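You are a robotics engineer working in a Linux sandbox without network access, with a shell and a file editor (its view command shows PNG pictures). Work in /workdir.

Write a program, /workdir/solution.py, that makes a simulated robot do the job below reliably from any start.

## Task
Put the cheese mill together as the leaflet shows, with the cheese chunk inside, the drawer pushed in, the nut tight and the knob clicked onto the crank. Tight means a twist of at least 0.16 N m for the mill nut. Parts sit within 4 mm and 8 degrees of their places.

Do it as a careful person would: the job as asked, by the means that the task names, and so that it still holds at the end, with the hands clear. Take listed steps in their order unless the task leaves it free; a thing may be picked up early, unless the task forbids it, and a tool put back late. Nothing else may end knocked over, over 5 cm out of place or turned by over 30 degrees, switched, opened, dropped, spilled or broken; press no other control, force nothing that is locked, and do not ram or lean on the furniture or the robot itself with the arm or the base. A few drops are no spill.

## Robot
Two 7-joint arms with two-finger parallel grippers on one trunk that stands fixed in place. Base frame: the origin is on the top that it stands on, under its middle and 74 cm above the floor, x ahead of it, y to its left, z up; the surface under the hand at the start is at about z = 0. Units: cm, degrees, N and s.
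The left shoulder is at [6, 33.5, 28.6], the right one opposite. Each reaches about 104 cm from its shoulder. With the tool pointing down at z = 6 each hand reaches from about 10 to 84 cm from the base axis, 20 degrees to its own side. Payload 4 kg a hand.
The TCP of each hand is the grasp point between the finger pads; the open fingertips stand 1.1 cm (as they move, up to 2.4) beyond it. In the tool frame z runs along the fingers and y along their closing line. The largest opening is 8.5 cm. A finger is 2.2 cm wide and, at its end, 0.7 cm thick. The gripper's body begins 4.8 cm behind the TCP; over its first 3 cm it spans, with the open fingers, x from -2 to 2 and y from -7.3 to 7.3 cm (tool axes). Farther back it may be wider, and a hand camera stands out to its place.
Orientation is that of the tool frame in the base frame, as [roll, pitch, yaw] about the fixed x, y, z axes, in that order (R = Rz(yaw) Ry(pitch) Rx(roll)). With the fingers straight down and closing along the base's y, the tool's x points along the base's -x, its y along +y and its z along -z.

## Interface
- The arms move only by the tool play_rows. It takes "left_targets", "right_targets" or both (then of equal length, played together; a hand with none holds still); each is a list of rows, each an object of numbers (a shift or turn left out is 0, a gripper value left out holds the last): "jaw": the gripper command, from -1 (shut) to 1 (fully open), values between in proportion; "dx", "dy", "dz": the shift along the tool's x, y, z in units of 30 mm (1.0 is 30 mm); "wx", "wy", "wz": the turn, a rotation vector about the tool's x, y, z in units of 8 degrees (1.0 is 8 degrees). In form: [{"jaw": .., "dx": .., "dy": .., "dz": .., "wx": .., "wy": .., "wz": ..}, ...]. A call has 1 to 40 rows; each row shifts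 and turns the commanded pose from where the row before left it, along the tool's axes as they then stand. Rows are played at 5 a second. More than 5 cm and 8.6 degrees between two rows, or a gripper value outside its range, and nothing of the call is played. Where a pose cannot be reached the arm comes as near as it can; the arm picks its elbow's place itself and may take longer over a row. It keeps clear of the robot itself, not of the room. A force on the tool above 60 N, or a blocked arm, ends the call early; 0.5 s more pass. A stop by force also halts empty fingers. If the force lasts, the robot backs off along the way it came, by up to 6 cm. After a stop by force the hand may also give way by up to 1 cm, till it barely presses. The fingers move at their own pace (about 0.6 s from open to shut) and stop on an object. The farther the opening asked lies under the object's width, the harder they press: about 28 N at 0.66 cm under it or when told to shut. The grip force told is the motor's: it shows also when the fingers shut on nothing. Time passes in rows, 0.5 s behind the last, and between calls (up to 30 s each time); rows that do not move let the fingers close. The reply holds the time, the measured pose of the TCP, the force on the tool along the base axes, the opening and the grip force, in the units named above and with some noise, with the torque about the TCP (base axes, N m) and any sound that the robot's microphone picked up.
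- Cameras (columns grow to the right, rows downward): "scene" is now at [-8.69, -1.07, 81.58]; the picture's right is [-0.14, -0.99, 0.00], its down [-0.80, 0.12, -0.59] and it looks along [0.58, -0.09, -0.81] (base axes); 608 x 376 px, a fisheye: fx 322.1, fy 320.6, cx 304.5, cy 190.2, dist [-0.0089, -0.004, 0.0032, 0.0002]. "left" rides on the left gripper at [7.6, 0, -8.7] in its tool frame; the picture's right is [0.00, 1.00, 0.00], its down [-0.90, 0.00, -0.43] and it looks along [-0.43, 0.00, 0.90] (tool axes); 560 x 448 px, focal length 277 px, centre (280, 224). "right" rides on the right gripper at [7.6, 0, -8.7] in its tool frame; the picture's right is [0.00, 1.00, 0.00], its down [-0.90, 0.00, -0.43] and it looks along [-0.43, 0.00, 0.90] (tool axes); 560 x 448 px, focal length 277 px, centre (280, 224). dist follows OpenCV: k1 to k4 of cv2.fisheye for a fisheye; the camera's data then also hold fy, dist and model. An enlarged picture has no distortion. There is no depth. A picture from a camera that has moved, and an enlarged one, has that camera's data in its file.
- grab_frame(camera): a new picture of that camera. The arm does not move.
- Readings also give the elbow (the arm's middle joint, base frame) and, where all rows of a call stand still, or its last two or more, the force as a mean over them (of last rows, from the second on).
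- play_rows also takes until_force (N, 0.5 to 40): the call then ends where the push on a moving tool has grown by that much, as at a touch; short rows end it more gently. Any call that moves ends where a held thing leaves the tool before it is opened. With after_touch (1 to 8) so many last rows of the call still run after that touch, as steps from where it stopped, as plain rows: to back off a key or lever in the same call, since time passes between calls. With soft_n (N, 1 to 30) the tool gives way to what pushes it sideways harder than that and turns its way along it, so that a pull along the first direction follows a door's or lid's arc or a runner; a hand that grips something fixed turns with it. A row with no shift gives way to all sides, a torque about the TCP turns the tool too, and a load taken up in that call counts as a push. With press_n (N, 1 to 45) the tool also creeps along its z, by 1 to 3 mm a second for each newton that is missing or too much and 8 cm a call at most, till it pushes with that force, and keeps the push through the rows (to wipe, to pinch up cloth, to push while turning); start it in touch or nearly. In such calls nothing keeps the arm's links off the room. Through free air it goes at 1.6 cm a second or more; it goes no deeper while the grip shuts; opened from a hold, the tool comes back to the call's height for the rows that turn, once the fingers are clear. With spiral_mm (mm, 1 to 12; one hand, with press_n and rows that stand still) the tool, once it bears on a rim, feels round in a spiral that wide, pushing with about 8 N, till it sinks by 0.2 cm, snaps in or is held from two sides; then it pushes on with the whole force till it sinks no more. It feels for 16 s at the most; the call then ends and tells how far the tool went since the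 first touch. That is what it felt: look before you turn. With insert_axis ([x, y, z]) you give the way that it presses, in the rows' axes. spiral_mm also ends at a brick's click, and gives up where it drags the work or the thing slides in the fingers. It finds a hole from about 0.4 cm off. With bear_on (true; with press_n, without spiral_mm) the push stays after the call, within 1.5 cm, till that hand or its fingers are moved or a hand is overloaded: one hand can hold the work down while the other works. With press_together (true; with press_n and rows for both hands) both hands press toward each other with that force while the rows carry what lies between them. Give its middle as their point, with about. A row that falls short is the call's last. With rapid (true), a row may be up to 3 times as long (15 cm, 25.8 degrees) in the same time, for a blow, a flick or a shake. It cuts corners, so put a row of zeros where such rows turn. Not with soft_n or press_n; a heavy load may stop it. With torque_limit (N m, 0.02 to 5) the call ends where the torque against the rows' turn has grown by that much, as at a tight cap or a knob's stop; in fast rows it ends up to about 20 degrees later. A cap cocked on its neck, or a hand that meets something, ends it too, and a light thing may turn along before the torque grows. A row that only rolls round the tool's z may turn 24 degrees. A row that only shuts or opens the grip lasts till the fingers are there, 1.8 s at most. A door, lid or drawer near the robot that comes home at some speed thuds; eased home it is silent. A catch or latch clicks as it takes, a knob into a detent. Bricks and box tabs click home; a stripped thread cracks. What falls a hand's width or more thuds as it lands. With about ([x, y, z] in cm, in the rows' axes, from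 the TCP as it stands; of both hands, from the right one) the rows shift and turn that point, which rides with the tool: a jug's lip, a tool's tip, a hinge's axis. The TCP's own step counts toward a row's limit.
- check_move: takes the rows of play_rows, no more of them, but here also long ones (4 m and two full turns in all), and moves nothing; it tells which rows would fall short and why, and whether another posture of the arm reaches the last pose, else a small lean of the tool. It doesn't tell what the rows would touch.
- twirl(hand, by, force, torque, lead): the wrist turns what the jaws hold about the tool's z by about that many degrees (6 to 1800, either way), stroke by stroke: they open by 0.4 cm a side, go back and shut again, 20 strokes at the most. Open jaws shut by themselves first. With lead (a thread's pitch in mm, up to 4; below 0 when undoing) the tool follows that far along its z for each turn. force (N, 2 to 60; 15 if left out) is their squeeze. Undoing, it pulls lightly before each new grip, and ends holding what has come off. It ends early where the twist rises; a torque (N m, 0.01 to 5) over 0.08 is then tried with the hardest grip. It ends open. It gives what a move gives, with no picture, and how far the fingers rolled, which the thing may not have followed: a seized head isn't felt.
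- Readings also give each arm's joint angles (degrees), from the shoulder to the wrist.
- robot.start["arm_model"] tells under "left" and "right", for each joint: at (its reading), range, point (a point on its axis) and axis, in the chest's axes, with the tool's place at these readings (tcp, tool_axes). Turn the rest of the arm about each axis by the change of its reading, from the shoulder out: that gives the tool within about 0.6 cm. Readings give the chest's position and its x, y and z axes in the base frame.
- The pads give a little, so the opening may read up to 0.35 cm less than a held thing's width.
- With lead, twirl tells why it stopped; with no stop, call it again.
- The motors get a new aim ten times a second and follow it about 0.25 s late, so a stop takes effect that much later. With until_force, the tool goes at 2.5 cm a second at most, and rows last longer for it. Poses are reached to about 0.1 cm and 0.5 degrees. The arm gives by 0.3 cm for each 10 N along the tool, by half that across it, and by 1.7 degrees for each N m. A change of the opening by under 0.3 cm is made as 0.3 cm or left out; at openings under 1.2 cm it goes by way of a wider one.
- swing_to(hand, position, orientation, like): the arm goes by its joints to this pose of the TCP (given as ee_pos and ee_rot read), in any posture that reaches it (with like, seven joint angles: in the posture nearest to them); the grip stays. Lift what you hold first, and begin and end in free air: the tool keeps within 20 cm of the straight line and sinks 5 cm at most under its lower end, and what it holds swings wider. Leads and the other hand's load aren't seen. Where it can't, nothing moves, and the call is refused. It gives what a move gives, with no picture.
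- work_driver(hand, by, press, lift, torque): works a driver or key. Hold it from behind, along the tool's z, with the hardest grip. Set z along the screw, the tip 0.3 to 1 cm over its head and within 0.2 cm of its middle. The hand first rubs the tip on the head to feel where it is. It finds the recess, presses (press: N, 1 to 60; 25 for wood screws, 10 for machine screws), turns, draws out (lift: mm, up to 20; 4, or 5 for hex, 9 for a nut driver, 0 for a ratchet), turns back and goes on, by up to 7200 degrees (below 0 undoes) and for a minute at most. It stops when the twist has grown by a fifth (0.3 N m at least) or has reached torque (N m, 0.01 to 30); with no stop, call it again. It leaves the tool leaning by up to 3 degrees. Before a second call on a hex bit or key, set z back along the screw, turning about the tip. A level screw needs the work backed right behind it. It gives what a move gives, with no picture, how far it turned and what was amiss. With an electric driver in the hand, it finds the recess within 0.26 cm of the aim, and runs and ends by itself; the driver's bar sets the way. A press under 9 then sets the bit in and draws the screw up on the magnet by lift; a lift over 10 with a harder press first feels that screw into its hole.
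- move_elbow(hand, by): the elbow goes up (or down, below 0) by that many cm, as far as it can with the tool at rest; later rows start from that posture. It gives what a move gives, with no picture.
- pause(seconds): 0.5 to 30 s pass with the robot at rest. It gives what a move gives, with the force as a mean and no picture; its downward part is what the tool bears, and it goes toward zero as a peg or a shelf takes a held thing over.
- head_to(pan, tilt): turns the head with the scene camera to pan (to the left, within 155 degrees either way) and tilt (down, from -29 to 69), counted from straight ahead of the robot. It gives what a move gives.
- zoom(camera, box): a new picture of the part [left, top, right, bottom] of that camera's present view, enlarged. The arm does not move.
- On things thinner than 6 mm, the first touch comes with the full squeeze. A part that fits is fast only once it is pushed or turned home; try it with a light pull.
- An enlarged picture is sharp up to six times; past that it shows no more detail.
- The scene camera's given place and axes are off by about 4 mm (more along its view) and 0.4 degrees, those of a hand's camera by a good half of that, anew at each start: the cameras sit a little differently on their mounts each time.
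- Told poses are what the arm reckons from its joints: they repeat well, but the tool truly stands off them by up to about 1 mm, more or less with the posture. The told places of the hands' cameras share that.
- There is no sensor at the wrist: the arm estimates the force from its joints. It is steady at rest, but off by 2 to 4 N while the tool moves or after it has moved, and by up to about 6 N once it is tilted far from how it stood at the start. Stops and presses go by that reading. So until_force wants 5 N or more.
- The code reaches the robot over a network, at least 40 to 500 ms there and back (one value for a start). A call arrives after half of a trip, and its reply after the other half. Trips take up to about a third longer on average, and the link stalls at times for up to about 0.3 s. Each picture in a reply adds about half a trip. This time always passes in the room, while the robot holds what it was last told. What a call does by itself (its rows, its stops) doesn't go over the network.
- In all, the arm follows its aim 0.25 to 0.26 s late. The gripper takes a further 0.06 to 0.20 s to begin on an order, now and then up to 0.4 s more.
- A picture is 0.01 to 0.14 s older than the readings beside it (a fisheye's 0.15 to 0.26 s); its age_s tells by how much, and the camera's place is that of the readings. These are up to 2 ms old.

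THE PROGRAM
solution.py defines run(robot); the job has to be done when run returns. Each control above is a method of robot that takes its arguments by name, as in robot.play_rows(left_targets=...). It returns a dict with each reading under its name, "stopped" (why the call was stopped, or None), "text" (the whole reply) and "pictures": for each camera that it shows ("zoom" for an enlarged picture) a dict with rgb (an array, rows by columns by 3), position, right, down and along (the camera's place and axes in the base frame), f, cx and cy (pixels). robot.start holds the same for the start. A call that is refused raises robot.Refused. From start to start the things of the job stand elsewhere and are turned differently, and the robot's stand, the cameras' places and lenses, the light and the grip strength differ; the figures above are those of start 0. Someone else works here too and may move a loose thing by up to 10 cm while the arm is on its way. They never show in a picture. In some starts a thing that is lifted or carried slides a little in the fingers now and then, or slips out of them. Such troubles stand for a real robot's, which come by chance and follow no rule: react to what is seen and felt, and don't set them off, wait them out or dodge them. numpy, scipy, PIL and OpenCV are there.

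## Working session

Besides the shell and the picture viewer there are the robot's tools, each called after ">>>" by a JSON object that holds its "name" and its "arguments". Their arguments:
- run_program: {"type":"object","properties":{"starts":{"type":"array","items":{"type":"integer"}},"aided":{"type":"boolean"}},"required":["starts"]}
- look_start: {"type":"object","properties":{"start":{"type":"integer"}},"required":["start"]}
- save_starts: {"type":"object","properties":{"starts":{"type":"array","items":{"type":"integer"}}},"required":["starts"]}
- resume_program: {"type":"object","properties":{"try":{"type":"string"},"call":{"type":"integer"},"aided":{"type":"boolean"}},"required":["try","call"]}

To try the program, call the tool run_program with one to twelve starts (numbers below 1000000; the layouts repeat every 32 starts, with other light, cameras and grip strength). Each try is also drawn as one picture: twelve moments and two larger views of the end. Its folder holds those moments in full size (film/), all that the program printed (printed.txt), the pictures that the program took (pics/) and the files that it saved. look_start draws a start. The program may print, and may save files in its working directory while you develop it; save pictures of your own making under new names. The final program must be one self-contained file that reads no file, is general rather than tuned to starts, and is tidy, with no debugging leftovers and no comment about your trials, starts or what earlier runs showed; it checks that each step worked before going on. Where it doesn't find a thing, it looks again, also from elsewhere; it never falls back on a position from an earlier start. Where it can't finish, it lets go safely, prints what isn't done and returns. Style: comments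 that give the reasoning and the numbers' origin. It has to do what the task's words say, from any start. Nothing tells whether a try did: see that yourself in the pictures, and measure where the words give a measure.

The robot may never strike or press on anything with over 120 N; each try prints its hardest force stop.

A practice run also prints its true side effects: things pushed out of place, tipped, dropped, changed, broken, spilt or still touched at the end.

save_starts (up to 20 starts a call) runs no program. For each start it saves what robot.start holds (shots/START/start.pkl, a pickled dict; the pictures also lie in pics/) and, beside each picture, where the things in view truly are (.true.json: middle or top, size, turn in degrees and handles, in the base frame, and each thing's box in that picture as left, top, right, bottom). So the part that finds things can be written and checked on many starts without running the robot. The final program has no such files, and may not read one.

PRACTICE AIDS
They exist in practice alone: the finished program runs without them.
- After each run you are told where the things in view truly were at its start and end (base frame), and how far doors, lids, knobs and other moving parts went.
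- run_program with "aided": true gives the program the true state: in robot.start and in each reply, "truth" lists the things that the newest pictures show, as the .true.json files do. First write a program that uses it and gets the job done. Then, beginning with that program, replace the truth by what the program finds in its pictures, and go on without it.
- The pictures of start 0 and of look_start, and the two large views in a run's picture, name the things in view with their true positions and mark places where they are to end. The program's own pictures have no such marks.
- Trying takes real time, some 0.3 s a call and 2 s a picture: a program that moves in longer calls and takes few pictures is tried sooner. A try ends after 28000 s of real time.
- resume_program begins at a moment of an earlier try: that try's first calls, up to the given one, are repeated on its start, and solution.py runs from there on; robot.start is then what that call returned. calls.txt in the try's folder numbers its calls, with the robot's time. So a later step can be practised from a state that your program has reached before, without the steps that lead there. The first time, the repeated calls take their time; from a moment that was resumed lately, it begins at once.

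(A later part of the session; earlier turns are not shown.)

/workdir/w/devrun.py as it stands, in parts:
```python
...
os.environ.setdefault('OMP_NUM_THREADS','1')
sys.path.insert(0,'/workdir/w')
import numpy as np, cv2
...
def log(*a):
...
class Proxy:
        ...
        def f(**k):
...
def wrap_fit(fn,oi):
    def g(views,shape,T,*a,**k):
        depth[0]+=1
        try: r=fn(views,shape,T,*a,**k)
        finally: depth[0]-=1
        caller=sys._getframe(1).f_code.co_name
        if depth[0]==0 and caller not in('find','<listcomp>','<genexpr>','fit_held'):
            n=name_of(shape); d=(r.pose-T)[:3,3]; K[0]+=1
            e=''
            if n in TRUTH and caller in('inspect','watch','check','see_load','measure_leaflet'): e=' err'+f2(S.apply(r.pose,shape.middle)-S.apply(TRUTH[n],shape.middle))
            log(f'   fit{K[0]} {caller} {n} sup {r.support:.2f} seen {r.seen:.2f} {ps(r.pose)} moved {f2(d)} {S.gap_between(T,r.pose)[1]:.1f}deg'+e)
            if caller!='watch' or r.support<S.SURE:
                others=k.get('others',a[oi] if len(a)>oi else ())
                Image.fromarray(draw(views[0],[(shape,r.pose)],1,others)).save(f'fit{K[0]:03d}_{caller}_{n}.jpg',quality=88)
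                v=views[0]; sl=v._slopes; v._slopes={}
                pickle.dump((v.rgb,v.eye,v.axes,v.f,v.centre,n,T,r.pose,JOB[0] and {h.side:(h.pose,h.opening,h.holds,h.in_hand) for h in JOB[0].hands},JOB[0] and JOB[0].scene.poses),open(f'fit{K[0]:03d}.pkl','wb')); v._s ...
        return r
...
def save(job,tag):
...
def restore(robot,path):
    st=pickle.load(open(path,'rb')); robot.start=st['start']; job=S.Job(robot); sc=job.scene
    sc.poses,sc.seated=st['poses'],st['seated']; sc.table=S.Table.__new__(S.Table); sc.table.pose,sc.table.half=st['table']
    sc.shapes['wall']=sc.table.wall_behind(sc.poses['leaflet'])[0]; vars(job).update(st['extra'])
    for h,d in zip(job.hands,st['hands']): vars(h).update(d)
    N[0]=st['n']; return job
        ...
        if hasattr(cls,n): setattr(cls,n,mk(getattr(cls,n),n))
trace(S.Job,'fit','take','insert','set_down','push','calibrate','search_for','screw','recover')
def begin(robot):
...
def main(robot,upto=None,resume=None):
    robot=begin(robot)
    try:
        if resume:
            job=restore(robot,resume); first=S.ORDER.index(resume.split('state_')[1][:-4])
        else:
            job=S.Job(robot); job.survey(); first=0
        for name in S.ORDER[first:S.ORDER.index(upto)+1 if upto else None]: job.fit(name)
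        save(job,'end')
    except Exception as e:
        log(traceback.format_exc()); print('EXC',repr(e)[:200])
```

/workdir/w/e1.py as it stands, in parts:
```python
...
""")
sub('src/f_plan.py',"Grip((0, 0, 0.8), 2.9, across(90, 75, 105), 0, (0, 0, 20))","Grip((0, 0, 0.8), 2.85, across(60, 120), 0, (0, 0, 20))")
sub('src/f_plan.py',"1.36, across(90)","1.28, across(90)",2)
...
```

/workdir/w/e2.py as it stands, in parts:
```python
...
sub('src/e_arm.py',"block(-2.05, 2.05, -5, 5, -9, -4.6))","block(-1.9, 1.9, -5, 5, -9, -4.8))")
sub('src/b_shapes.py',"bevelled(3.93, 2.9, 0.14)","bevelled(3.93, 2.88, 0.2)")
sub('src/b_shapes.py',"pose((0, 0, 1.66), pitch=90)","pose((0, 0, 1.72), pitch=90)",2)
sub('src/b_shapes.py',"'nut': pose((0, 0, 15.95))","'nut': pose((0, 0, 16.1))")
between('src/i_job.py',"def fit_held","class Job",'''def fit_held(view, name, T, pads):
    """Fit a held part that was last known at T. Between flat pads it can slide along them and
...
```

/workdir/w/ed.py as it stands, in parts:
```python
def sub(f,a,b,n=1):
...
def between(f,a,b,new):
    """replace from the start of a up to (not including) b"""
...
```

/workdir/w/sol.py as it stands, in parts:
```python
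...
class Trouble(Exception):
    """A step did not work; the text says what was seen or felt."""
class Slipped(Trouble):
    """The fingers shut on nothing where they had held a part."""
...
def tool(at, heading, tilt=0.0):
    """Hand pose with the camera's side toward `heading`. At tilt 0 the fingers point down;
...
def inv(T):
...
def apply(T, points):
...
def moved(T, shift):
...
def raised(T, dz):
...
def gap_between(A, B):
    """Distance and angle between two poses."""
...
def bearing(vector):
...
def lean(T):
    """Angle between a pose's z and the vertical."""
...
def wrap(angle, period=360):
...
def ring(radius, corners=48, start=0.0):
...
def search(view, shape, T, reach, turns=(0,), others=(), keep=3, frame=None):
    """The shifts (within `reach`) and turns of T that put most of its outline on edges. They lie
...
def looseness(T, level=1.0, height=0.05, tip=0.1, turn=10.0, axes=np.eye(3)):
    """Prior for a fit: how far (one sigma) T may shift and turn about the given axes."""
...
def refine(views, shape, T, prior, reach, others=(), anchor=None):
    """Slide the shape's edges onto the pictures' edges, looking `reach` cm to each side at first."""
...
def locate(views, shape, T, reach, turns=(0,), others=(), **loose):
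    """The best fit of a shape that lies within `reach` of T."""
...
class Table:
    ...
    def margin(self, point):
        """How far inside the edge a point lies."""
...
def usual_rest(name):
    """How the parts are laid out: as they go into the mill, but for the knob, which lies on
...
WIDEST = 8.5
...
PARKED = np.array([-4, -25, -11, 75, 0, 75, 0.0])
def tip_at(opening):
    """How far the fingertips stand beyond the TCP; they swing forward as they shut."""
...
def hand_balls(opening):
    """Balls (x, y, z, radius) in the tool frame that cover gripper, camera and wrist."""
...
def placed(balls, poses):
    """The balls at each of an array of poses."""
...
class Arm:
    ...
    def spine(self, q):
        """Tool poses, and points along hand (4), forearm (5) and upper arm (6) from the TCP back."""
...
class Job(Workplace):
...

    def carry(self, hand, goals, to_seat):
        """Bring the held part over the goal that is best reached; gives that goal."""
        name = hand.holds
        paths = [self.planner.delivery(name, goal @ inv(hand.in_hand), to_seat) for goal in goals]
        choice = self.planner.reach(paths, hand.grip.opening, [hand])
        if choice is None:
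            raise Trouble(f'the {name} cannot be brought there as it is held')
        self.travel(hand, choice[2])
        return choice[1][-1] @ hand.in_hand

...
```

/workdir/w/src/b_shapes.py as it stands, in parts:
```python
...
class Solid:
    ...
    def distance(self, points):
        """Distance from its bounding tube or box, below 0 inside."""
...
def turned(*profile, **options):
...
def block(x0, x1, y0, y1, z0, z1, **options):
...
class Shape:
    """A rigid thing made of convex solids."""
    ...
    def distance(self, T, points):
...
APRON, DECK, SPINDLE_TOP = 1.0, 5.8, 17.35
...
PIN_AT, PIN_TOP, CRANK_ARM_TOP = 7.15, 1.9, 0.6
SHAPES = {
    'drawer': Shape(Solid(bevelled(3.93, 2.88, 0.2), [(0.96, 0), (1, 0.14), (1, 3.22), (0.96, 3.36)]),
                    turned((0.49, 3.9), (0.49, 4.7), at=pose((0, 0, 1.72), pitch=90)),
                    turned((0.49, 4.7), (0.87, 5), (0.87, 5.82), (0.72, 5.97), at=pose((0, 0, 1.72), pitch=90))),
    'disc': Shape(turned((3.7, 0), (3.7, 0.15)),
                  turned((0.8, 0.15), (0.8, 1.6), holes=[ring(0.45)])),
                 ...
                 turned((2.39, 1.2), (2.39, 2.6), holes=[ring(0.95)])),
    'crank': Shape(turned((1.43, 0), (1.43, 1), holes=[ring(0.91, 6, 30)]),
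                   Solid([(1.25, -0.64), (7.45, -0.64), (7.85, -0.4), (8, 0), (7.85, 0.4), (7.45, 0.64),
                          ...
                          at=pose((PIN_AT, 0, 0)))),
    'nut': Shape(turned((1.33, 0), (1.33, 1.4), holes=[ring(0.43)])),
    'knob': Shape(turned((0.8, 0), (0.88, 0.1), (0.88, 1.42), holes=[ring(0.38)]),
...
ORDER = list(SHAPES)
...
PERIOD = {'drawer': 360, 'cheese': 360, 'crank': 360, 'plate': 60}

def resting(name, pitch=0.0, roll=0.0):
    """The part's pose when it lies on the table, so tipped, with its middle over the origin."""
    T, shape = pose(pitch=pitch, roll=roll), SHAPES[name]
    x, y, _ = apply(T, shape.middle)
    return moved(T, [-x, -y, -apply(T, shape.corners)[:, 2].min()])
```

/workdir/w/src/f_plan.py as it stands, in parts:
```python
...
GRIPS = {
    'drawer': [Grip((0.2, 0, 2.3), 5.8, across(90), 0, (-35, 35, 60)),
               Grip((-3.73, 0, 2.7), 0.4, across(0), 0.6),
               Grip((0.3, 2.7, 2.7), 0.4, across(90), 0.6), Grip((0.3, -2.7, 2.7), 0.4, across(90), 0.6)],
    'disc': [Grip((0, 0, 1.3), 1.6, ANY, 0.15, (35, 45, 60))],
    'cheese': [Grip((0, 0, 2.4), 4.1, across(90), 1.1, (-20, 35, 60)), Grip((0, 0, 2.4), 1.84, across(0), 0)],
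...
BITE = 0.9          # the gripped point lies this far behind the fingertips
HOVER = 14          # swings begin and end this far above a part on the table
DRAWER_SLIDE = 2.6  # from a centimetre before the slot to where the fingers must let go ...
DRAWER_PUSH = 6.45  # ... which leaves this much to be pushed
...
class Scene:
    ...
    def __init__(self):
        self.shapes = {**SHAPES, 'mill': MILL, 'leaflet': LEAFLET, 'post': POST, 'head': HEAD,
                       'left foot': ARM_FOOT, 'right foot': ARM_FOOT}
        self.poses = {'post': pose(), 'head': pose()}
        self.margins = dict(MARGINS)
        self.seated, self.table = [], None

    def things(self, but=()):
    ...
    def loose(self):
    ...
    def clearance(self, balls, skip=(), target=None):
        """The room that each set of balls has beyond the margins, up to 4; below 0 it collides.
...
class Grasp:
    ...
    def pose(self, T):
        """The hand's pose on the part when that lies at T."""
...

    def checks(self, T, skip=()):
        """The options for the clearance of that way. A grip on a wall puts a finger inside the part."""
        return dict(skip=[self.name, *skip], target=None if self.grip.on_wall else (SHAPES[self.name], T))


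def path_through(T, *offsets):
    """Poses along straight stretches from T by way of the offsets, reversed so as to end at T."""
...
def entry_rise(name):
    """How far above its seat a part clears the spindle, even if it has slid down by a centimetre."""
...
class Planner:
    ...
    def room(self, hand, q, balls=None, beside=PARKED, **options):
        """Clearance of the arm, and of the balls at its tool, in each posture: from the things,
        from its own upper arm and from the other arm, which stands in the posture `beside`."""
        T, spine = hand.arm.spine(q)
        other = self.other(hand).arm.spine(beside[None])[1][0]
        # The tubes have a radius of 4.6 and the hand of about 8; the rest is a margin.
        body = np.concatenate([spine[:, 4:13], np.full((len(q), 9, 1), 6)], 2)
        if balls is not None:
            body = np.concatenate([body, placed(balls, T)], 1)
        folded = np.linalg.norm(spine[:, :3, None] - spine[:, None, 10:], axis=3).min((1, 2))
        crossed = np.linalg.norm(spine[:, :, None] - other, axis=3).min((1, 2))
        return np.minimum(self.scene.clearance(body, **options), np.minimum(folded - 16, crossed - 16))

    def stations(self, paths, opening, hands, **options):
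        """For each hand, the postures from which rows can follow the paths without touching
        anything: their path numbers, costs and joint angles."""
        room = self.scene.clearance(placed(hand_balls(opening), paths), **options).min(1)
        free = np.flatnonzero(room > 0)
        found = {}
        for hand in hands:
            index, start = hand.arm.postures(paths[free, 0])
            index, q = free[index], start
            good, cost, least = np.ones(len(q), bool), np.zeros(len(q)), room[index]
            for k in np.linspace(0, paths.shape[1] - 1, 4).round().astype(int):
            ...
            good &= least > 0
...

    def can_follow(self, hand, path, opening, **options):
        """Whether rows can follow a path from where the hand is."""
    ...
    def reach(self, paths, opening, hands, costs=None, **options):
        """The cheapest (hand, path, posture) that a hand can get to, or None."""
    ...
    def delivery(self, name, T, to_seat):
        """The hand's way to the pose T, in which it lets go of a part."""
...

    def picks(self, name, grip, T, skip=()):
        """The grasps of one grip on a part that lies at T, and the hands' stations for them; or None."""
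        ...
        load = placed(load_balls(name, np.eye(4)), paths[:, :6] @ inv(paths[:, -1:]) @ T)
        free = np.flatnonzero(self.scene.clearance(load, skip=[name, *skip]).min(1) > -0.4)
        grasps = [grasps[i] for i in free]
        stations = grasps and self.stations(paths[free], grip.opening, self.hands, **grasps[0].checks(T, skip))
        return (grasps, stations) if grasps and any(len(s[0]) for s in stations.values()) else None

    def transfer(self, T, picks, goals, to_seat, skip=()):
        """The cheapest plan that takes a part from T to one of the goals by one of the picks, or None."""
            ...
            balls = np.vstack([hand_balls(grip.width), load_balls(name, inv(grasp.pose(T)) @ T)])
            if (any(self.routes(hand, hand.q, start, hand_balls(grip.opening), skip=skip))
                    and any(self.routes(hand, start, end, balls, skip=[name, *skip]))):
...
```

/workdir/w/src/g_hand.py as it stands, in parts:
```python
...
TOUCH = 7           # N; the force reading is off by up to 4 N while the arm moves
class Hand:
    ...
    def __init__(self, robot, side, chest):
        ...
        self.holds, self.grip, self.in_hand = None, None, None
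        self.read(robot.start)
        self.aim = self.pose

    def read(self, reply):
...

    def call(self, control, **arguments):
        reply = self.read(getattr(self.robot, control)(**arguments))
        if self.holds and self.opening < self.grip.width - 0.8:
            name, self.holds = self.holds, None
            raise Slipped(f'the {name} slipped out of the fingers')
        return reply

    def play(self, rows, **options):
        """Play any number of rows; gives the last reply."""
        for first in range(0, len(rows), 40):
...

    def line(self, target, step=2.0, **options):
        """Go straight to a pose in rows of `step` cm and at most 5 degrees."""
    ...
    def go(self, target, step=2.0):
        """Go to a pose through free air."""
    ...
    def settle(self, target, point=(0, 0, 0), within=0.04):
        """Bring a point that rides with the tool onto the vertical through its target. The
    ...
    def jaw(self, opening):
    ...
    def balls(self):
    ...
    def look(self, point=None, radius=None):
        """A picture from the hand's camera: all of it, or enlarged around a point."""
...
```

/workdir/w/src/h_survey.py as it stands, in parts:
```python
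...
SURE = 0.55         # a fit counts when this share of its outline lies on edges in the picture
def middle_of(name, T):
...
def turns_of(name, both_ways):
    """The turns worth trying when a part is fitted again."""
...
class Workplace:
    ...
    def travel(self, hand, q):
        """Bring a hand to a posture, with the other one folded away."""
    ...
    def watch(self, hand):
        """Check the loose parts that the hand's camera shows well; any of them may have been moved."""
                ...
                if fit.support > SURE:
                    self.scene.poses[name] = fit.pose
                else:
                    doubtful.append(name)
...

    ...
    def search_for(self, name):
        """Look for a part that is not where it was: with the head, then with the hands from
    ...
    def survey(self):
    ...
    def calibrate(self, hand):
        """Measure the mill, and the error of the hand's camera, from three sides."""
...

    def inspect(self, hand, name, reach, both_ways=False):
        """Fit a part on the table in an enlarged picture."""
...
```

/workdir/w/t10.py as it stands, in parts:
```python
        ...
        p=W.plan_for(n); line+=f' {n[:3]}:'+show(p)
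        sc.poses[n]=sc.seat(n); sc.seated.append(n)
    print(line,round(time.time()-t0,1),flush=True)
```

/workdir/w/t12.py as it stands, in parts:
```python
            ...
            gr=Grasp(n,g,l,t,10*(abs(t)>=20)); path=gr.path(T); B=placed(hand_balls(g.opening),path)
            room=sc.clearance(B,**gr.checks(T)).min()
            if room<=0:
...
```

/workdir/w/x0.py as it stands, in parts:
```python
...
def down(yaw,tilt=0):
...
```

```bash
cd /workdir/w; cp -r src src_ctx5; cat > e3.py <<'E'
from ed import *
sub('src/b_shapes.py',"turned((1.43, 0), (1.43, 1), holes","turned((1.45, 0), (1.45, 1), holes")
sub('src/b_shapes.py',"turned((1.33, 0), (1.33, 1.4)","turned((1.31, 0), (1.31, 1.4)")
sub('src/b_shapes.py',"""def resting(""",'''def spun_like(name, T, reference):
    """T turned about its own z toward the reference, as far as that leaves the part the same."""
    off = bearing((inv(T) @ reference)[:, 0])
    return T @ pose(yaw=off - wrap(off, PERIOD[name]) if name in PERIOD else off)


def resting(''')
# planner
between('src/f_plan.py',"        # The tubes have a radius","    def stations",'''        # The tubes have a radius of 4.6 and the hand of about 8; the rest is a margin.
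        tubes = np.concatenate([spine, np.full((*spine.shape[:2], 1), 6)], 2)
        front = tubes[:, 4:8] if balls is None else np.concatenate([tubes[:, 4:8], placed(balls, T)], 1)
        # The elbow has to pass a wall as near as the shoulder stands, so it asks for no room to spare.
        elbow = 4 * (self.scene.clearance(tubes[:, 8:13], **options) + 0.5)
        folded = np.linalg.norm(spine[:, :3, None] - spine[:, None, 10:], axis=3).min((1, 2))
        crossed = np.linalg.norm(spine[:, :, None] - other, axis=3).min((1, 2))
        return np.min([self.scene.clearance(front, **options), elbow, folded - 16, crossed - 16], 0)

''')
sub('src/f_plan.py',"def checks(self, T, skip=()):","def checks(self, T):")
sub('src/f_plan.py',"dict(skip=[self.name, *skip], target","dict(skip=[self.name], target")
sub('src/f_plan.py',"def picks(self, name, grip, T, skip=()):","def picks(self, name, grip, T):")
sub('src/f_plan.py',"skip=[name, *skip]","skip=[name]",0)
sub('src/f_plan.py',"checks(T, skip)","checks(T)")
sub('src/f_plan.py',"goals, to_seat, skip=()):","goals, to_seat):")
sub('src/f_plan.py',"hand_balls(grip.opening), skip=skip))","hand_balls(grip.opening)))")
sub('src/f_plan.py',"self.seated, self.table = [], None","self.seated, self.table = set(), None")
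# hand
sub('src/g_hand.py',"""        self.read(robot.start)
""","""        self.sound = ''             # the last thing that the microphone picked up
        self.read(robot.start)
""")
between('src/g_hand.py',"    def call(self","    def play(self",'''    def call(self, control, **arguments):
        reply = self.read(getattr(self.robot, control)(**arguments))
        self.sound = next((line for line in reply['text'].splitlines() if line.startswith('heard')), self.sound)
        if self.holds and (self.opening < self.grip.width - 0.8 or 'left the tool' in (reply['stopped'] or '')):
            name, self.holds = self.holds, None
            raise Slipped(f'the {name} slipped out of the fingers')
        return reply

''')
sub('src/h_survey.py',"""                    self.scene.poses[name] = fit.pose
                else:""","""                    self.scene.poses[name] = spun_like(name, fit.pose, T)
                else:""")
between('src/h_survey.py',"    def inspect(self",None,'''    def inspect(self, hand, name, reach, both_ways=False, **loose):
        """Fit a part in an enlarged picture, within `reach` of where it is believed to be."""
        shape, T = SHAPES[name], self.scene.poses[name]
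        view = hand.look(middle_of(name, T), shape.radius + reach + 0.3)
        others = self.scene.things(but=(name, 'head'))
        fit = locate([view], shape, T, reach, turns_of(name, both_ways), others, **loose)
        fit.pose = spun_like(name, fit.pose, T)
        return fit


''')
E
python3 e3.py; cat > src/i_job.py <<'E'
# ------------------------------------------------------------------------------ moving parts

# The room that the drawer and the fingers need in front of the slot, in the mill's frame.
LANE = Shape(block(4, 17, -6, 6, 0, 8))


def fit_held(view, name, T, pads):
    """Fit a held part that was last known at T. Between flat pads it can slide along them and
    swing about the closing line, and the cheese can turn on its pointed ends; the fit allows
    for that only where the picture asks for it."""
    shape = SHAPES[name]
    still = refine([view], shape, T, looseness(T, level=0.1, height=0.05, tip=0.5, turn=3), 0.25)
    starts = [T] + search(view, shape, raised(T, -0.5), 1.2, range(-24, 25, 6), frame=pads)
    slid = [refine([view], shape, U, looseness(U, 0.5, 0.1, 1.5, 6, pads[:3, :3]), 0.25) for U in starts]
    if name == 'cheese':
        slid += [refine([view], shape, U, looseness(U, level=0.3, height=0.1, tip=1.5, turn=5), 0.25)
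                 for U in search(view, shape, T, 0.5, range(-20, 21, 5))]
    # A shift along the line of sight changes the picture little, so far slides have to fit better.
    best = max(slid, key=lambda f: f.support - 0.05 * gap_between(f.pose, T)[0])
    return best if best.support > still.support + 0.07 + 0.05 * gap_between(best.pose, T)[0] else still


class Mover(Workplace):
    """Takes parts up, carries them and puts them down."""

    def seat_goals(self, name):
        """The poses in which the part may leave the hand at the mill."""
        seat = self.scene.seat(name) @ pose((DRAWER_PUSH * (name == 'drawer'), 0, 0))
        return [seat @ pose(yaw=spin) for spin in range(0, 360, PERIOD.get(name, 15))]

    def free_spots(self, name, near):
        """Places round the mill where a part can stand, the best first."""
        scene, mill = self.scene, self.scene.poses['mill']
        spots = apply(mill, [(x, y, 0) for radius in (17, 22, 27, 33) for x, y in ring(radius, 20)])
        columns = spots[:, None] + [(0, 0, z) for z in (1, 8, 16, 24)]
        room = np.min([shape.distance(T, columns).min(1) for shape, T in scene.things(but=[name])]
                      + [scene.table.margin(spots)], 0)
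        if 'drawer' not in scene.seated:
            room = np.minimum(room, LANE.distance(mill, spots) + 2)
        cost = (np.linalg.norm(spots - mill[:3, 3], axis=1) / 10 + np.linalg.norm(spots - near, axis=1) / 20
                - room.clip(None, 10))
        return [spots[i] for i in np.argsort(cost) if room[i] > SHAPES[name].radius + 3][:10]

    def plan(self, name, T, stops, spots=None):
        """The first leg of a way from T to the seat that has so many stops on the table, or None.
        With `stops` None, any free spot will do."""
        planner = self.planner
        if stops == 0:
            picks = lean(T) < 20 and planner.picks(name, GRIPS[name][0], T)
            return picks and planner.transfer(T, picks, self.seat_goals(name), True)
        # At its last stop a part stands as it goes into the mill; before that it may stay as it lies.
        rest = resting(name) if stops == 1 else moved(T, -middle_of(name, T) * [1, 1, 0])
        is_round = lean(rest) < 20 and PERIOD.get(name) != 360
        for grip in GRIPS[name]:
            picks = planner.picks(name, grip, T)
            for spot in (spots or self.free_spots(name, T[:3, 3])) if picks else ():
                goals = [pose(spot, yaw) @ rest for yaw in range(0, 360, 15 if is_round else 45)]
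                plan = planner.transfer(T, picks, goals, False)
                if plan and stops and is_round:
                    plan = self.plan(name, goals[0], stops - 1, [spot]) and plan
                elif plan and stops:
                    goals = [goal for goal in goals if self.plan(name, goal, stops - 1, [spot])]
                    plan = planner.transfer(T, picks, goals, False)
                if plan:
                    return plan
        return None

    def plan_for(self, name):
        T = self.scene.poses[name]
        return next(filter(None, (self.plan(name, T, stops) for stops in range(2 if lean(T) < 20 else 3))), None)

    def take(self, plan):
        """Look at the part, grip it and lift it. False if it lies otherwise than planned."""
        scene, hand, grasp = self.scene, plan.hand, plan.grasp
        name, grip = grasp.name, grasp.grip
        planned = scene.poses[name]
        if not hand.calibrated:
            self.calibrate(hand)
        hand.jaw(grip.opening)
        self.travel(hand, plan.posture)
        self.watch(hand)
        if gap_between(planned, scene.poses[name])[0] > 4:
            return False
        fit = self.inspect(hand, name, 1, both_ways=True)
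        if fit.support < SURE:
            del scene.poses[name]
            return False
        scene.poses[name] = spun_like(name, fit.pose, planned)
        path = grasp.path(scene.poses[name])
        if (gap_between(planned, scene.poses[name])[1] > 20
                or not self.planner.can_follow(hand, path, grip.opening, **grasp.checks(scene.poses[name]))):
            return False

        # A last look from just above it, where a camera's error of angle counts least.
        hand.go(path[0])
        hand.go(path[5])
        fit = self.inspect(hand, name, 0.5)
        if fit.support > SURE and gap_between(fit.pose, scene.poses[name])[0] < 0.6:
            scene.poses[name], path = fit.pose, grasp.path(fit.pose)
            hand.go(path[6])
            if not hand.line(path[-1], 0.4, until_force=TOUCH + 2)['stopped']:
                hand.settle(path[-1], within=0.06)
                hand.jaw(0)
                if abs(hand.opening - grip.width + 0.1) < 0.4:
                    # The fingers push the part to their middle.
                    in_hand = inv(hand.pose) @ scene.poses.pop(name)
                    hand.in_hand = moved(in_hand, [0, -apply(in_hand, grip.point)[1], 0])
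                    hand.holds, hand.grip = name, grip
                else:
                    hand.jaw(grip.opening)
            hand.go(path[5], 1)
        hand.go(path[0])
        return hand.holds is not None

    def carry(self, hand, goals, to_seat):
        """Bring the held part over the goal that is best reached; gives that goal."""
        name = hand.holds
        paths = [self.planner.delivery(name, goal @ inv(hand.in_hand), to_seat) for goal in goals]
        choice = self.planner.reach(paths, hand.grip.opening, [hand])
        if choice is None:
            raise Trouble(f'the {name} cannot be brought there as it is held')
        self.travel(hand, choice[2])
        return choice[1][-1] @ hand.in_hand

    def see_load(self, hand):
        """Measure how the part sits between the fingers. Where the picture leaves that open, the
        last measure stands: the opening tells that it is there, and all that follows is guarded."""
        name, T = hand.holds, hand.pose @ hand.in_hand
        view = hand.look(middle_of(name, T) - [0, 0, 0.3], SHAPES[name].radius + 0.8)
        view.blockers += self.scene.things(but=['head'])
        fit = fit_held(view, name, T, hand.pose @ pose((0, 0, tip_at(hand.opening) - BITE), roll=90))
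        if fit.support > SURE:
            hand.in_hand = inv(hand.pose) @ spun_like(name, fit.pose, T)

    def let_go(self, hand, T):
        name, hand.holds = hand.holds, None
        hand.jaw(hand.grip.opening)
        self.scene.poses[name] = T

    def touch_down(self, hand, E, step=0.2):
        """Lower the hand to E. The last 3 mm are not guarded, because after a stop by force the
        hand gives way by as much, and the part would then fall when let go."""
        if not hand.line(raised(E, 0.2), step, until_force=TOUCH)['stopped']:
            hand.line(raised(E, -0.1), 0.1)

    def set_down(self, hand, goals):
        goal = self.carry(hand, goals, to_seat=False)
        self.see_load(hand)
        hand.go(raised(goal @ inv(hand.in_hand), 1.5))
        self.see_load(hand)
        E = goal @ inv(hand.in_hand)
        self.touch_down(hand, E)
        self.let_go(hand, goal)
        hand.go(raised(E, 3), 0.6)
        hand.go(raised(E, HOVER))

    def back_off(self, hand):
        """After a trouble: lift the hand clear of everything and put what it holds on the table."""
        for _ in range(10):
            clear = hand.pose[2, 3] > HOVER and self.scene.clearance(placed(hand.balls(), hand.pose[None]))[0] > 1.5
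            if clear or hand.line(raised(hand.pose, 2.5), 0.6, until_force=2 * TOUCH)['stopped']:
                break
        if hand.holds:
            name, T = hand.holds, hand.pose @ hand.in_hand
            rest = min(rests_of(name), key=lambda R: -R[2, :3] @ T[2, :3])
            spots = self.free_spots(name, T[:3, 3])
            self.set_down(hand, [pose(spot, yaw) @ rest for spot in spots for yaw in range(0, 360, 45)])


def rests_of(name):
    return [resting(name), usual_rest(name)[0]]


# ---------------------------------------------------------------------------------- the job

SPINDLE = Shape(turned((0.39, SPINDLE_TOP - 3), (0.39, SPINDLE_TOP - 0.15), (0.3, SPINDLE_TOP)))
# The heights in the mill's frame at which a part's underside has to be lined up with something:
# the spindle's top, the disc's hub, the cheese and the ring, the hexagon's top, the pin's top.
GATES = {'disc': [SPINDLE_TOP], 'cheese': [7.4], 'barrel': [9.35, 6.8], 'plate': [SPINDLE_TOP],
         'lid': [15.95], 'crank': [15.95], 'nut': [SPINDLE_TOP], 'knob': [14.95 + PIN_TOP]}
# A part that rests on something beside its seat is at least 6 mm too high (the lid on the barrel's rim).
NEAR_SEAT = 0.45
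THREAD = 0.8        # the nut slides down to this height above its seat before the thread takes
PITCH = 1.25        # mm; the thread is M8
TIGHT = 0.3         # N m; 0.16 is asked for, and the wrist's reading is off by up to 0.1


class Job(Mover):

    def see_seat(self, hand):
        """The held part's seat, from the thing that guides it, in the camera that sees the part."""
        scene, name = self.scene, hand.holds
        if name == 'knob':
            guide, shape, point, radius, turn = 'crank', SHAPES['crank'], (PIN_AT - 1, 0, 1), 3, 3
        else:
            guide, shape, point, radius, turn = 'mill', SPINDLE, (0, 0, SPINDLE_TOP - 0.5), 1.5, 0.1
        T = scene.poses[guide]
        others = scene.things(but=(guide, 'head')) + [(SHAPES[name], hand.pose @ hand.in_hand)]
        fit = locate([hand.look(apply(T, point), radius)], shape, T, 0.4, others=others, turn=turn)
        return fit.pose @ inv(T) @ scene.seat(name) if fit.support > SURE else scene.seat(name)

    def feel_in(self, hand):
        """Let the robot feel for the hole under the held part, with the 8 N that it feels with."""
        hand.play([{}] * 5, press_n=8, spiral_mm=3, insert_axis=(-hand.pose[2, :3]).tolist())

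    def slide_in(self, hand, E):
        """Lay the drawer on the base plate before the slot, whose mouth is bevelled by 3 mm, and slide it in."""
        mouth = moved(E, self.scene.poses['mill'][:3, 0] * (DRAWER_SLIDE - 0.6))
        hand.go(raised(mouth, 0.5), 0.5)
        hand.settle(raised(mouth, 0.5), apply(hand.in_hand, (-4, 0, 0)), 0.08)
        hand.line(raised(mouth, 0.05), 0.15)
        hand.line(raised(E, 0.05), 0.2, until_force=TOUCH + 3)

    def lower_in(self, hand, E, seat):
        """Lower the held part, lining it up above each gate; where it bears on a rim, feel for the hole."""
        name = hand.holds
        for gate in GATES[name]:
            above = raised(E, gate + 0.3 - (hand.pose @ inv(hand.pose) @ E @ hand.in_hand)[2, 3])
            if hand.line(above, 0.4, until_force=TOUCH)['stopped']:
                return
            hand.settle(above, hand.in_hand[:3, 3])
        self.touch_down(hand, E)
        if name not in ('cheese', 'barrel') and hand.pose[2, 3] > E[2, 3] + NEAR_SEAT:
            self.feel_in(hand)
            if hand.pose[2, 3] < E[2, 3] + 0.7 * (gate - seat[2, 3]):
                hand.line(raised(E, 0.2), 0.2, until_force=TOUCH)

    def insert(self, hand):
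        """Put the held part into its seat, measuring both anew for each try."""
        scene, name = self.scene, hand.holds
        goal = self.carry(hand, self.seat_goals(name), to_seat=True)
        spin = inv(scene.seat(name)) @ goal @ pose((0, 0, THREAD * (name == 'nut')))
        hand.sound = ''
        for _ in range(4):
            path = self.planner.delivery(name, goal @ inv(hand.in_hand), True)
            if name == 'drawer':
                hand.go(raised(path[5], 1.8))
                seat = goal
            else:
                hand.go(path[0])
                seat = self.see_seat(hand) @ spin
                hand.go(raised(seat @ inv(hand.in_hand), entry_rise(name)))
            self.see_load(hand)
            E = seat @ inv(hand.in_hand)
            if name == 'drawer':
                self.slide_in(hand, E)
            else:
                self.lower_in(hand, E, seat)
            # The drawer only has to be well inside the slot, as it is pushed from there.
            allowed = {'drawer': 0.9, 'nut': 0.3}.get(name, NEAR_SEAT)
            log(name, 'left', (hand.pose - E)[:3, 3].round(2))
            if gap_between(hand.pose, E)[0] > allowed:
                self.see_load(hand)
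            left = gap_between(hand.pose @ hand.in_hand, seat)[0]
            if left < allowed:
                break
            back = (path[5] - path[10])[:3, 3]
            hand.go(moved(hand.pose, back * (1 - left / np.linalg.norm(back))), 0.5)
        else:
            raise Trouble(f'the {name} stopped {left:.1f} cm short of its seat')
        self.let_go(hand, hand.pose @ hand.in_hand if name == 'drawer' else scene.seat(name))
        scene.seated.add(name)
        if name == 'nut':
            self.screw(hand)
        hand.go(raised(hand.pose, 2.5), 0.6)
        hand.go(raised(hand.pose, max(entry_rise(name), 6) - 2.5))

    def screw(self, hand):
        """Twirl the nut until the twist rises. A call makes 2.5 turns and the thread has about 7."""
        for _ in range(5):
            reply = hand.call('twirl', hand=hand.side, by=900, force=15, torque=TIGHT, lead=PITCH)
            if 'rose to the torque' in reply['text']:
                return
        raise Trouble('the nut turns without getting tight')

    def press_knob(self, hand):
        """Press on the knob's top with the shut fingertips, harder and harder, until it snaps."""
        top = self.scene.poses['knob'] @ pose((0, 0, SHAPES['knob'].corners[:, 2].max()))
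        T = tool(top[:3, 3], bearing(hand.pose[:, 0])) @ pose((0, 0, -tip_at(0)))
        hand.jaw(0)
        hand.go(raised(T, 0.8), 0.6)
        for force in (15, 25, 35, 45, 45):
            if 'snap' not in hand.sound:
                hand.play([{}] * 10, press_n=force)
                log('pressed', force, (hand.pose - T)[:3, 3].round(2))
        hand.go(raised(T, 2), 0.6)
        hand.go(raised(T, 5))
        hand.jaw(WIDEST)
        if 'snap' not in hand.sound:
            raise Trouble('the knob did not click')

    def push_drawer(self):
        """Push the drawer home by its knob with the shut fingertips; where they stop tells how far it went."""
        scene = self.scene
        home, inward = apply(scene.seat('drawer'), (5.97, 0, 1.72)), -scene.poses['mill'][:3, 0]
        back, paths = -inward * (DRAWER_PUSH + 2), []
        for heading, tilt in itertools.product(bearing(inward) + np.arange(0, 360, 90), (0, 20, 35, -20)):
            T = tool(home, heading, tilt) @ pose((0, 0, 0.8 - tip_at(0)))
            if abs(T[:3, 2] @ inward) > 0.01 or tilt == 0:
                # The shut fingertips are 2.2 wide and, together, 1.4 thick.
                half = 1.1 * abs(T[:3, 0] @ inward) + 0.7 * abs(T[:3, 1] @ inward) + 0.8 * max(T[:3, 2] @ inward, 0)
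                paths.append(path_through(moved(T, -half * inward), back, back + [0, 0, HOVER]))
        choice = self.planner.reach(paths, 0, self.hands, skip=['drawer'])
        if choice is None:
            raise Trouble('no hand can reach to push the drawer')
        hand, path, q = choice
        hand.jaw(0)
        self.travel(hand, q)
        hand.go(path[5])
        for force in (TOUCH + 5, 25, 40):
            hand.line(moved(path[-1], 1.5 * inward), 0.2, until_force=force)
            left = (path[-1] - hand.pose)[:3, 3] @ inward
            log('push left', round(left, 2), path[-1][:3, 2].round(2))
            if left < 0.3:
                break
        hand.go(path[5])
        hand.go(path[0])
        hand.jaw(WIDEST)
        if abs(left) > 0.6:
            raise Trouble(f'the drawer stands {left:.1f} cm out')
        scene.poses['drawer'] = scene.seat('drawer')
        return hand

    def check(self, hand, name):
        """How far a part that has been let go is seen to be from its seat."""
        T = self.scene.seat(name)
        fit = self.inspect(hand, name, 0.6, height=0.3, tip=3)
        log('check', name, round(fit.support, 2), round(fit.seen, 2), (fit.pose - T)[:3, 3].round(2), gap_between(fit.pose, spun_like(name, T, fit.pose))[1].round(1))

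    def make_room(self, name):
        """No grasp reaches a part: move its nearest neighbour that can be moved."""
        T = self.scene.poses[name]
        gaps = {other: gap_between(T, self.scene.poses[other])[0] for other in self.scene.loose() if other != name}
        for other in sorted(gaps, key=gaps.get):
            if gaps[other] < 20 and self.plan(other, self.scene.poses[other], None):
                self.move(other, aside=True)
                return
        # Nothing is in its way, so the place may be wrong.
        del self.scene.poses[name]

    def move(self, name, aside=False):
        """Take a part to its seat, or only out of the way; gives the hand that did it."""
        for _ in range(10):
            if name not in self.scene.poses:
                self.search_for(name)
            plan = self.plan(name, self.scene.poses[name], None) if aside else self.plan_for(name)
            if plan is None:
                self.make_room(name)
                continue
            try:
                if not self.take(plan):
                    continue
                if plan.stands:
                    self.set_down(plan.hand, plan.stands)
                else:
                    self.insert(plan.hand)
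                if aside or not plan.stands:
                    return plan.hand
            except Trouble as trouble:
                print(f'Trying again: {trouble}.')
                self.back_off(plan.hand)
                if name in self.scene.seated:
                    raise
        raise Trouble(f'the {name} could not be brought to its place')

    def fit(self, name):
        scene = self.scene
        if name == 'drawer':
            for other in scene.loose():
                points = apply(scene.poses[other], SHAPES[other].points)
                if other != name and LANE.distance(scene.poses['mill'], points).min() < 0:
                    self.move(other, aside=True)
        hand = self.move(name)
        if name == 'drawer':
            hand = self.push_drawer()
        if name == 'knob':
            self.press_knob(hand)
        self.check(hand, name)

    def withdraw(self):
        for hand in self.hands:
            self.back_off(hand)
        for hand in self.hands:
            self.travel(hand, PARKED)


def run(robot):
    job = Job(robot)
    job.survey()
    for name in ORDER:
        job.fit(name)
    job.withdraw()
E
python3 - <<'E'
import sys; sys.path.insert(0,'/workdir/w')
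from ed import *
sub('src/i_job.py',"(hand.pose @ inv(hand.pose) @ E @ hand.in_hand)[2, 3]","seat[2, 3]")
sub('devrun.py',"sc.poses,sc.seated=st['poses'],st['seated']","sc.poses,sc.seated=st['poses'],set(st['seated'])")
sub('devrun.py',"'push','calibrate','search_for','screw','recover')","'push_drawer','calibrate','search_for','screw','back_off','make_room','press_knob')")
sub('devrun.py',"        save(job,'end')","        save(job,'end')\n        if not upto: job.withdraw()")
sub('devrun.py',"            if n in TRUTH and caller in(","            if caller=='inspect' and sys._getframe(2).f_code.co_name=='check': caller='check'\n            if n in TRUTH and caller in(")
sub('t10.py',"sc.seated.append(n)","sc.seated.add(n)"); sub('t12.py',"sc.seated.append(n)","sc.seated.add(n)")
E
sh build.sh; python3 t10.py 10 15; cat > ../solution.py <<'E'
import sys; sys.path.insert(0,'/workdir/w')
import devrun
def run(robot): devrun.main(robot)
E
```

```text
10: dra:l0 dis:r60 che:r20* bar:l35 pla:r35 lid:l35 cra:l0 nut:r-10* kno:l60* 10.8
15: (knob l20b*) dra:r0b* dis:r45 che:r20 bar:l45 pla:l20 lid:l20 cra:l0 nut:l0 kno:l0* 14.7
```

>>> {"name": "run_program", "arguments": {"starts": [0,1,2,7], "aided": true}}

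```text
start 0: the program ran to its end; ended at 845 s after 410 calls; force stops 0; side effects: none; picture: runs/022_start0/film.png
truly, at the start (base frame, cm): mill drawer middle [22.8, 34.5, 1.7], turned 159.0 degrees; grating disc middle [15.8, 8.4, 0.8], turned -26.0 degrees; cheese chunk middle [45.3, 22.1, 1.7], turned -104.0 degrees; mill barrel middle [32.5, 17.4, 3.5], turned -119.0 degrees; press plate middle [31.2, -24.2, 3.3], turned -63.0 degrees; mill lid middle [20.1, -21.1, 1.3], turned 32.0 degrees; mill crank middle [6.8, -15.0, 0.9], turned -84.0 degrees; crank knob middle [36.5, -15.2, 1.3], turned -46.0 degrees; mill nut middle [34.0, -33.6, 0.7], turned 7.0 degrees; leaflet middle [56.8, -5.8, 13.3], turned -98.0 degrees
truly, at the end (base frame, cm): mill drawer middle [31.5, 0.0, 2.7], turned -90.0 degrees; grating disc middle [33.0, 0.1, 6.6], turned -42.0 degrees; cheese chunk middle [32.9, -2.0, 7.7], turned -90.0 degrees; mill barrel middle [33.0, 0.0, 9.5], turned -116.0 degrees; press plate middle [33.0, 0.0, 12.7], turned -91.0 degrees; mill lid middle [33.0, 0.1, 13.7], turned -13.0 degrees; mill crank middle [32.9, -3.3, 15.9], turned -91.0 degrees; crank knob middle [32.7, -21.1, 1.2], turned 81.0 degrees; mill nut middle [33.0, 0.0, 16.8], turned 37.0 degrees; leaflet middle [56.8, -5.8, 13.3], turned -98.0 degrees
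EXC Trouble('the knob could not be brought to its place')

start 1: the program ran to its end; ended at 459 s after 213 calls; force stops 0; side effects: none; picture: runs/022_start1/film.png
truly, at the start (base frame, cm): mill drawer middle [14.1, -0.1, 1.7], turned 116.0 degrees; grating disc middle [28.3, 21.4, 0.8], turned 7.0 degrees; cheese chunk middle [9.6, 16.5, 1.7], turned 40.0 degrees; mill barrel middle [41.6, 17.5, 3.5], turned 94.0 degrees; press plate middle [43.2, 2.7, 3.3], turned -141.0 degrees; mill lid middle [42.1, -14.2, 1.3], turned -55.0 degrees; mill crank middle [27.7, -29.1, 0.9], turned 4.0 degrees; crank knob middle [31.4, -19.4, 1.3], turned 56.0 degrees; mill nut middle [24.3, -18.8, 0.7], turned -58.0 degrees; leaflet middle [61.0, 3.9, 13.3], turned -91.0 degrees
truly, at the end (base frame, cm): mill drawer middle [17.5, 6.1, 2.9], turned 176.0 degrees; grating disc middle [28.3, 21.4, 0.8], turned 7.0 degrees; cheese chunk middle [9.6, 16.5, 1.7], turned 40.0 degrees; mill barrel middle [41.6, 17.5, 3.5], turned 94.0 degrees; press plate middle [43.2, 2.7, 3.3], turned -141.0 degrees; mill lid middle [42.1, -14.2, 1.3], turned -55.0 degrees; mill crank middle [27.7, -29.1, 0.9], turned 4.0 degrees; crank knob middle [31.4, -19.4, 1.3], turned 56.0 degrees; mill nut middle [24.3, -18.8, 0.7], turned -58.0 degrees
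Trying again: the drawer slipped out of the fingers.
EXC Trouble('the drawer is nowhere to be seen')

start 2: the program ran to its end; ended at 763 s after 340 calls; force stops 0; side effects: none; picture: runs/022_start2/film.png
truly, at the start (base frame, cm): mill drawer middle [24.3, 38.6, 1.7], turned 79.0 degrees; grating disc middle [39.9, 22.6, 0.8], turned 171.0 degrees; cheese chunk middle [43.3, 34.7, 1.7], turned 122.0 degrees; mill barrel middle [25.1, -12.1, 3.5], turned -16.0 degrees; press plate middle [41.3, 11.5, 3.3], turned 74.0 degrees; mill lid middle [54.2, -24.7, 1.3], turned -34.0 degrees; mill crank middle [14.9, -23.8, 0.9], turned 148.0 degrees; crank knob middle [34.6, -23.7, 1.3], turned -32.0 degrees; mill nut middle [17.9, 13.0, 0.7], turned -91.0 degrees; leaflet middle [58.8, 8.4, 13.3], turned -91.0 degrees
truly, at the end (base frame, cm): mill drawer middle [31.5, -0.1, 2.7], turned -90.0 degrees; grating disc middle [33.0, 0.0, 6.6], turned -170.0 degrees; cheese chunk middle [33.1, -2.1, 7.7], turned -90.0 degrees; mill barrel middle [33.0, 0.1, 9.5], turned 12.0 degrees; press plate middle [33.0, 0.0, 12.7], turned 30.0 degrees; mill lid middle [33.0, 0.0, 13.7], turned 12.0 degrees; mill crank middle [32.9, -3.4, 15.9], turned -91.0 degrees; crank knob middle [32.9, -7.3, 17.0], turned 45.0 degrees; mill nut middle [33.0, 0.0, 16.8], turned -120.0 degrees

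start 7: the program ran to its end; ended at 835 s after 375 calls; force stops 0; side effects: none; picture: runs/022_start7/film.png
truly, at the start (base frame, cm): mill drawer middle [14.1, 9.0, 1.7], turned 75.0 degrees; grating disc middle [38.0, 22.8, 0.8], turned 13.0 degrees; cheese chunk middle [12.7, 20.5, 1.7], turned -146.0 degrees; mill barrel middle [35.9, 33.4, 3.5], turned -164.0 degrees; press plate middle [28.1, -11.5, 3.3], turned -155.0 degrees; mill lid middle [37.0, -22.8, 1.3], turned 38.0 degrees; mill crank middle [37.1, 13.4, 0.9], turned 171.0 degrees; crank knob middle [4.1, -16.7, 1.3], turned -81.0 degrees; mill nut middle [25.0, -20.6, 0.7], turned 45.0 degrees; leaflet middle [60.8, 3.5, 13.3], turned -91.0 degrees
truly, at the end (base frame, cm): mill drawer middle [31.5, 0.0, 2.7], turned -90.0 degrees; grating disc middle [33.0, 0.0, 6.6], turned 37.0 degrees; mill barrel middle [33.0, 0.0, 9.5], turned -132.0 degrees; press plate middle [33.0, 0.0, 12.7], turned 150.0 degrees; mill lid middle [33.0, 0.0, 13.7], turned 66.0 degrees; mill crank middle [33.0, -3.4, 15.9], turned -90.0 degrees; crank knob middle [4.1, -16.7, 1.3], turned -81.0 degrees; mill nut middle [33.0, 0.0, 16.8], turned 74.0 degrees; leaflet middle [60.8, 3.5, 13.3], turned -91.0 degrees
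Trying again: there is no free way for the left arm.
Trying again: there is no free way for the left arm.
Trying again: there is no free way for the left arm.
Trying again: there is no free way for the left arm.
Trying again: there is no free way for the left arm.
Trying again: there is no free way for the left arm.
Trying again: there is no free way for the left arm.
Trying again: there is no free way for the left arm.
Trying again: there is no free way for the left arm.
Trying again: there is no free way for the left arm.
EXC Trouble('the knob could not be brought to its place')
```

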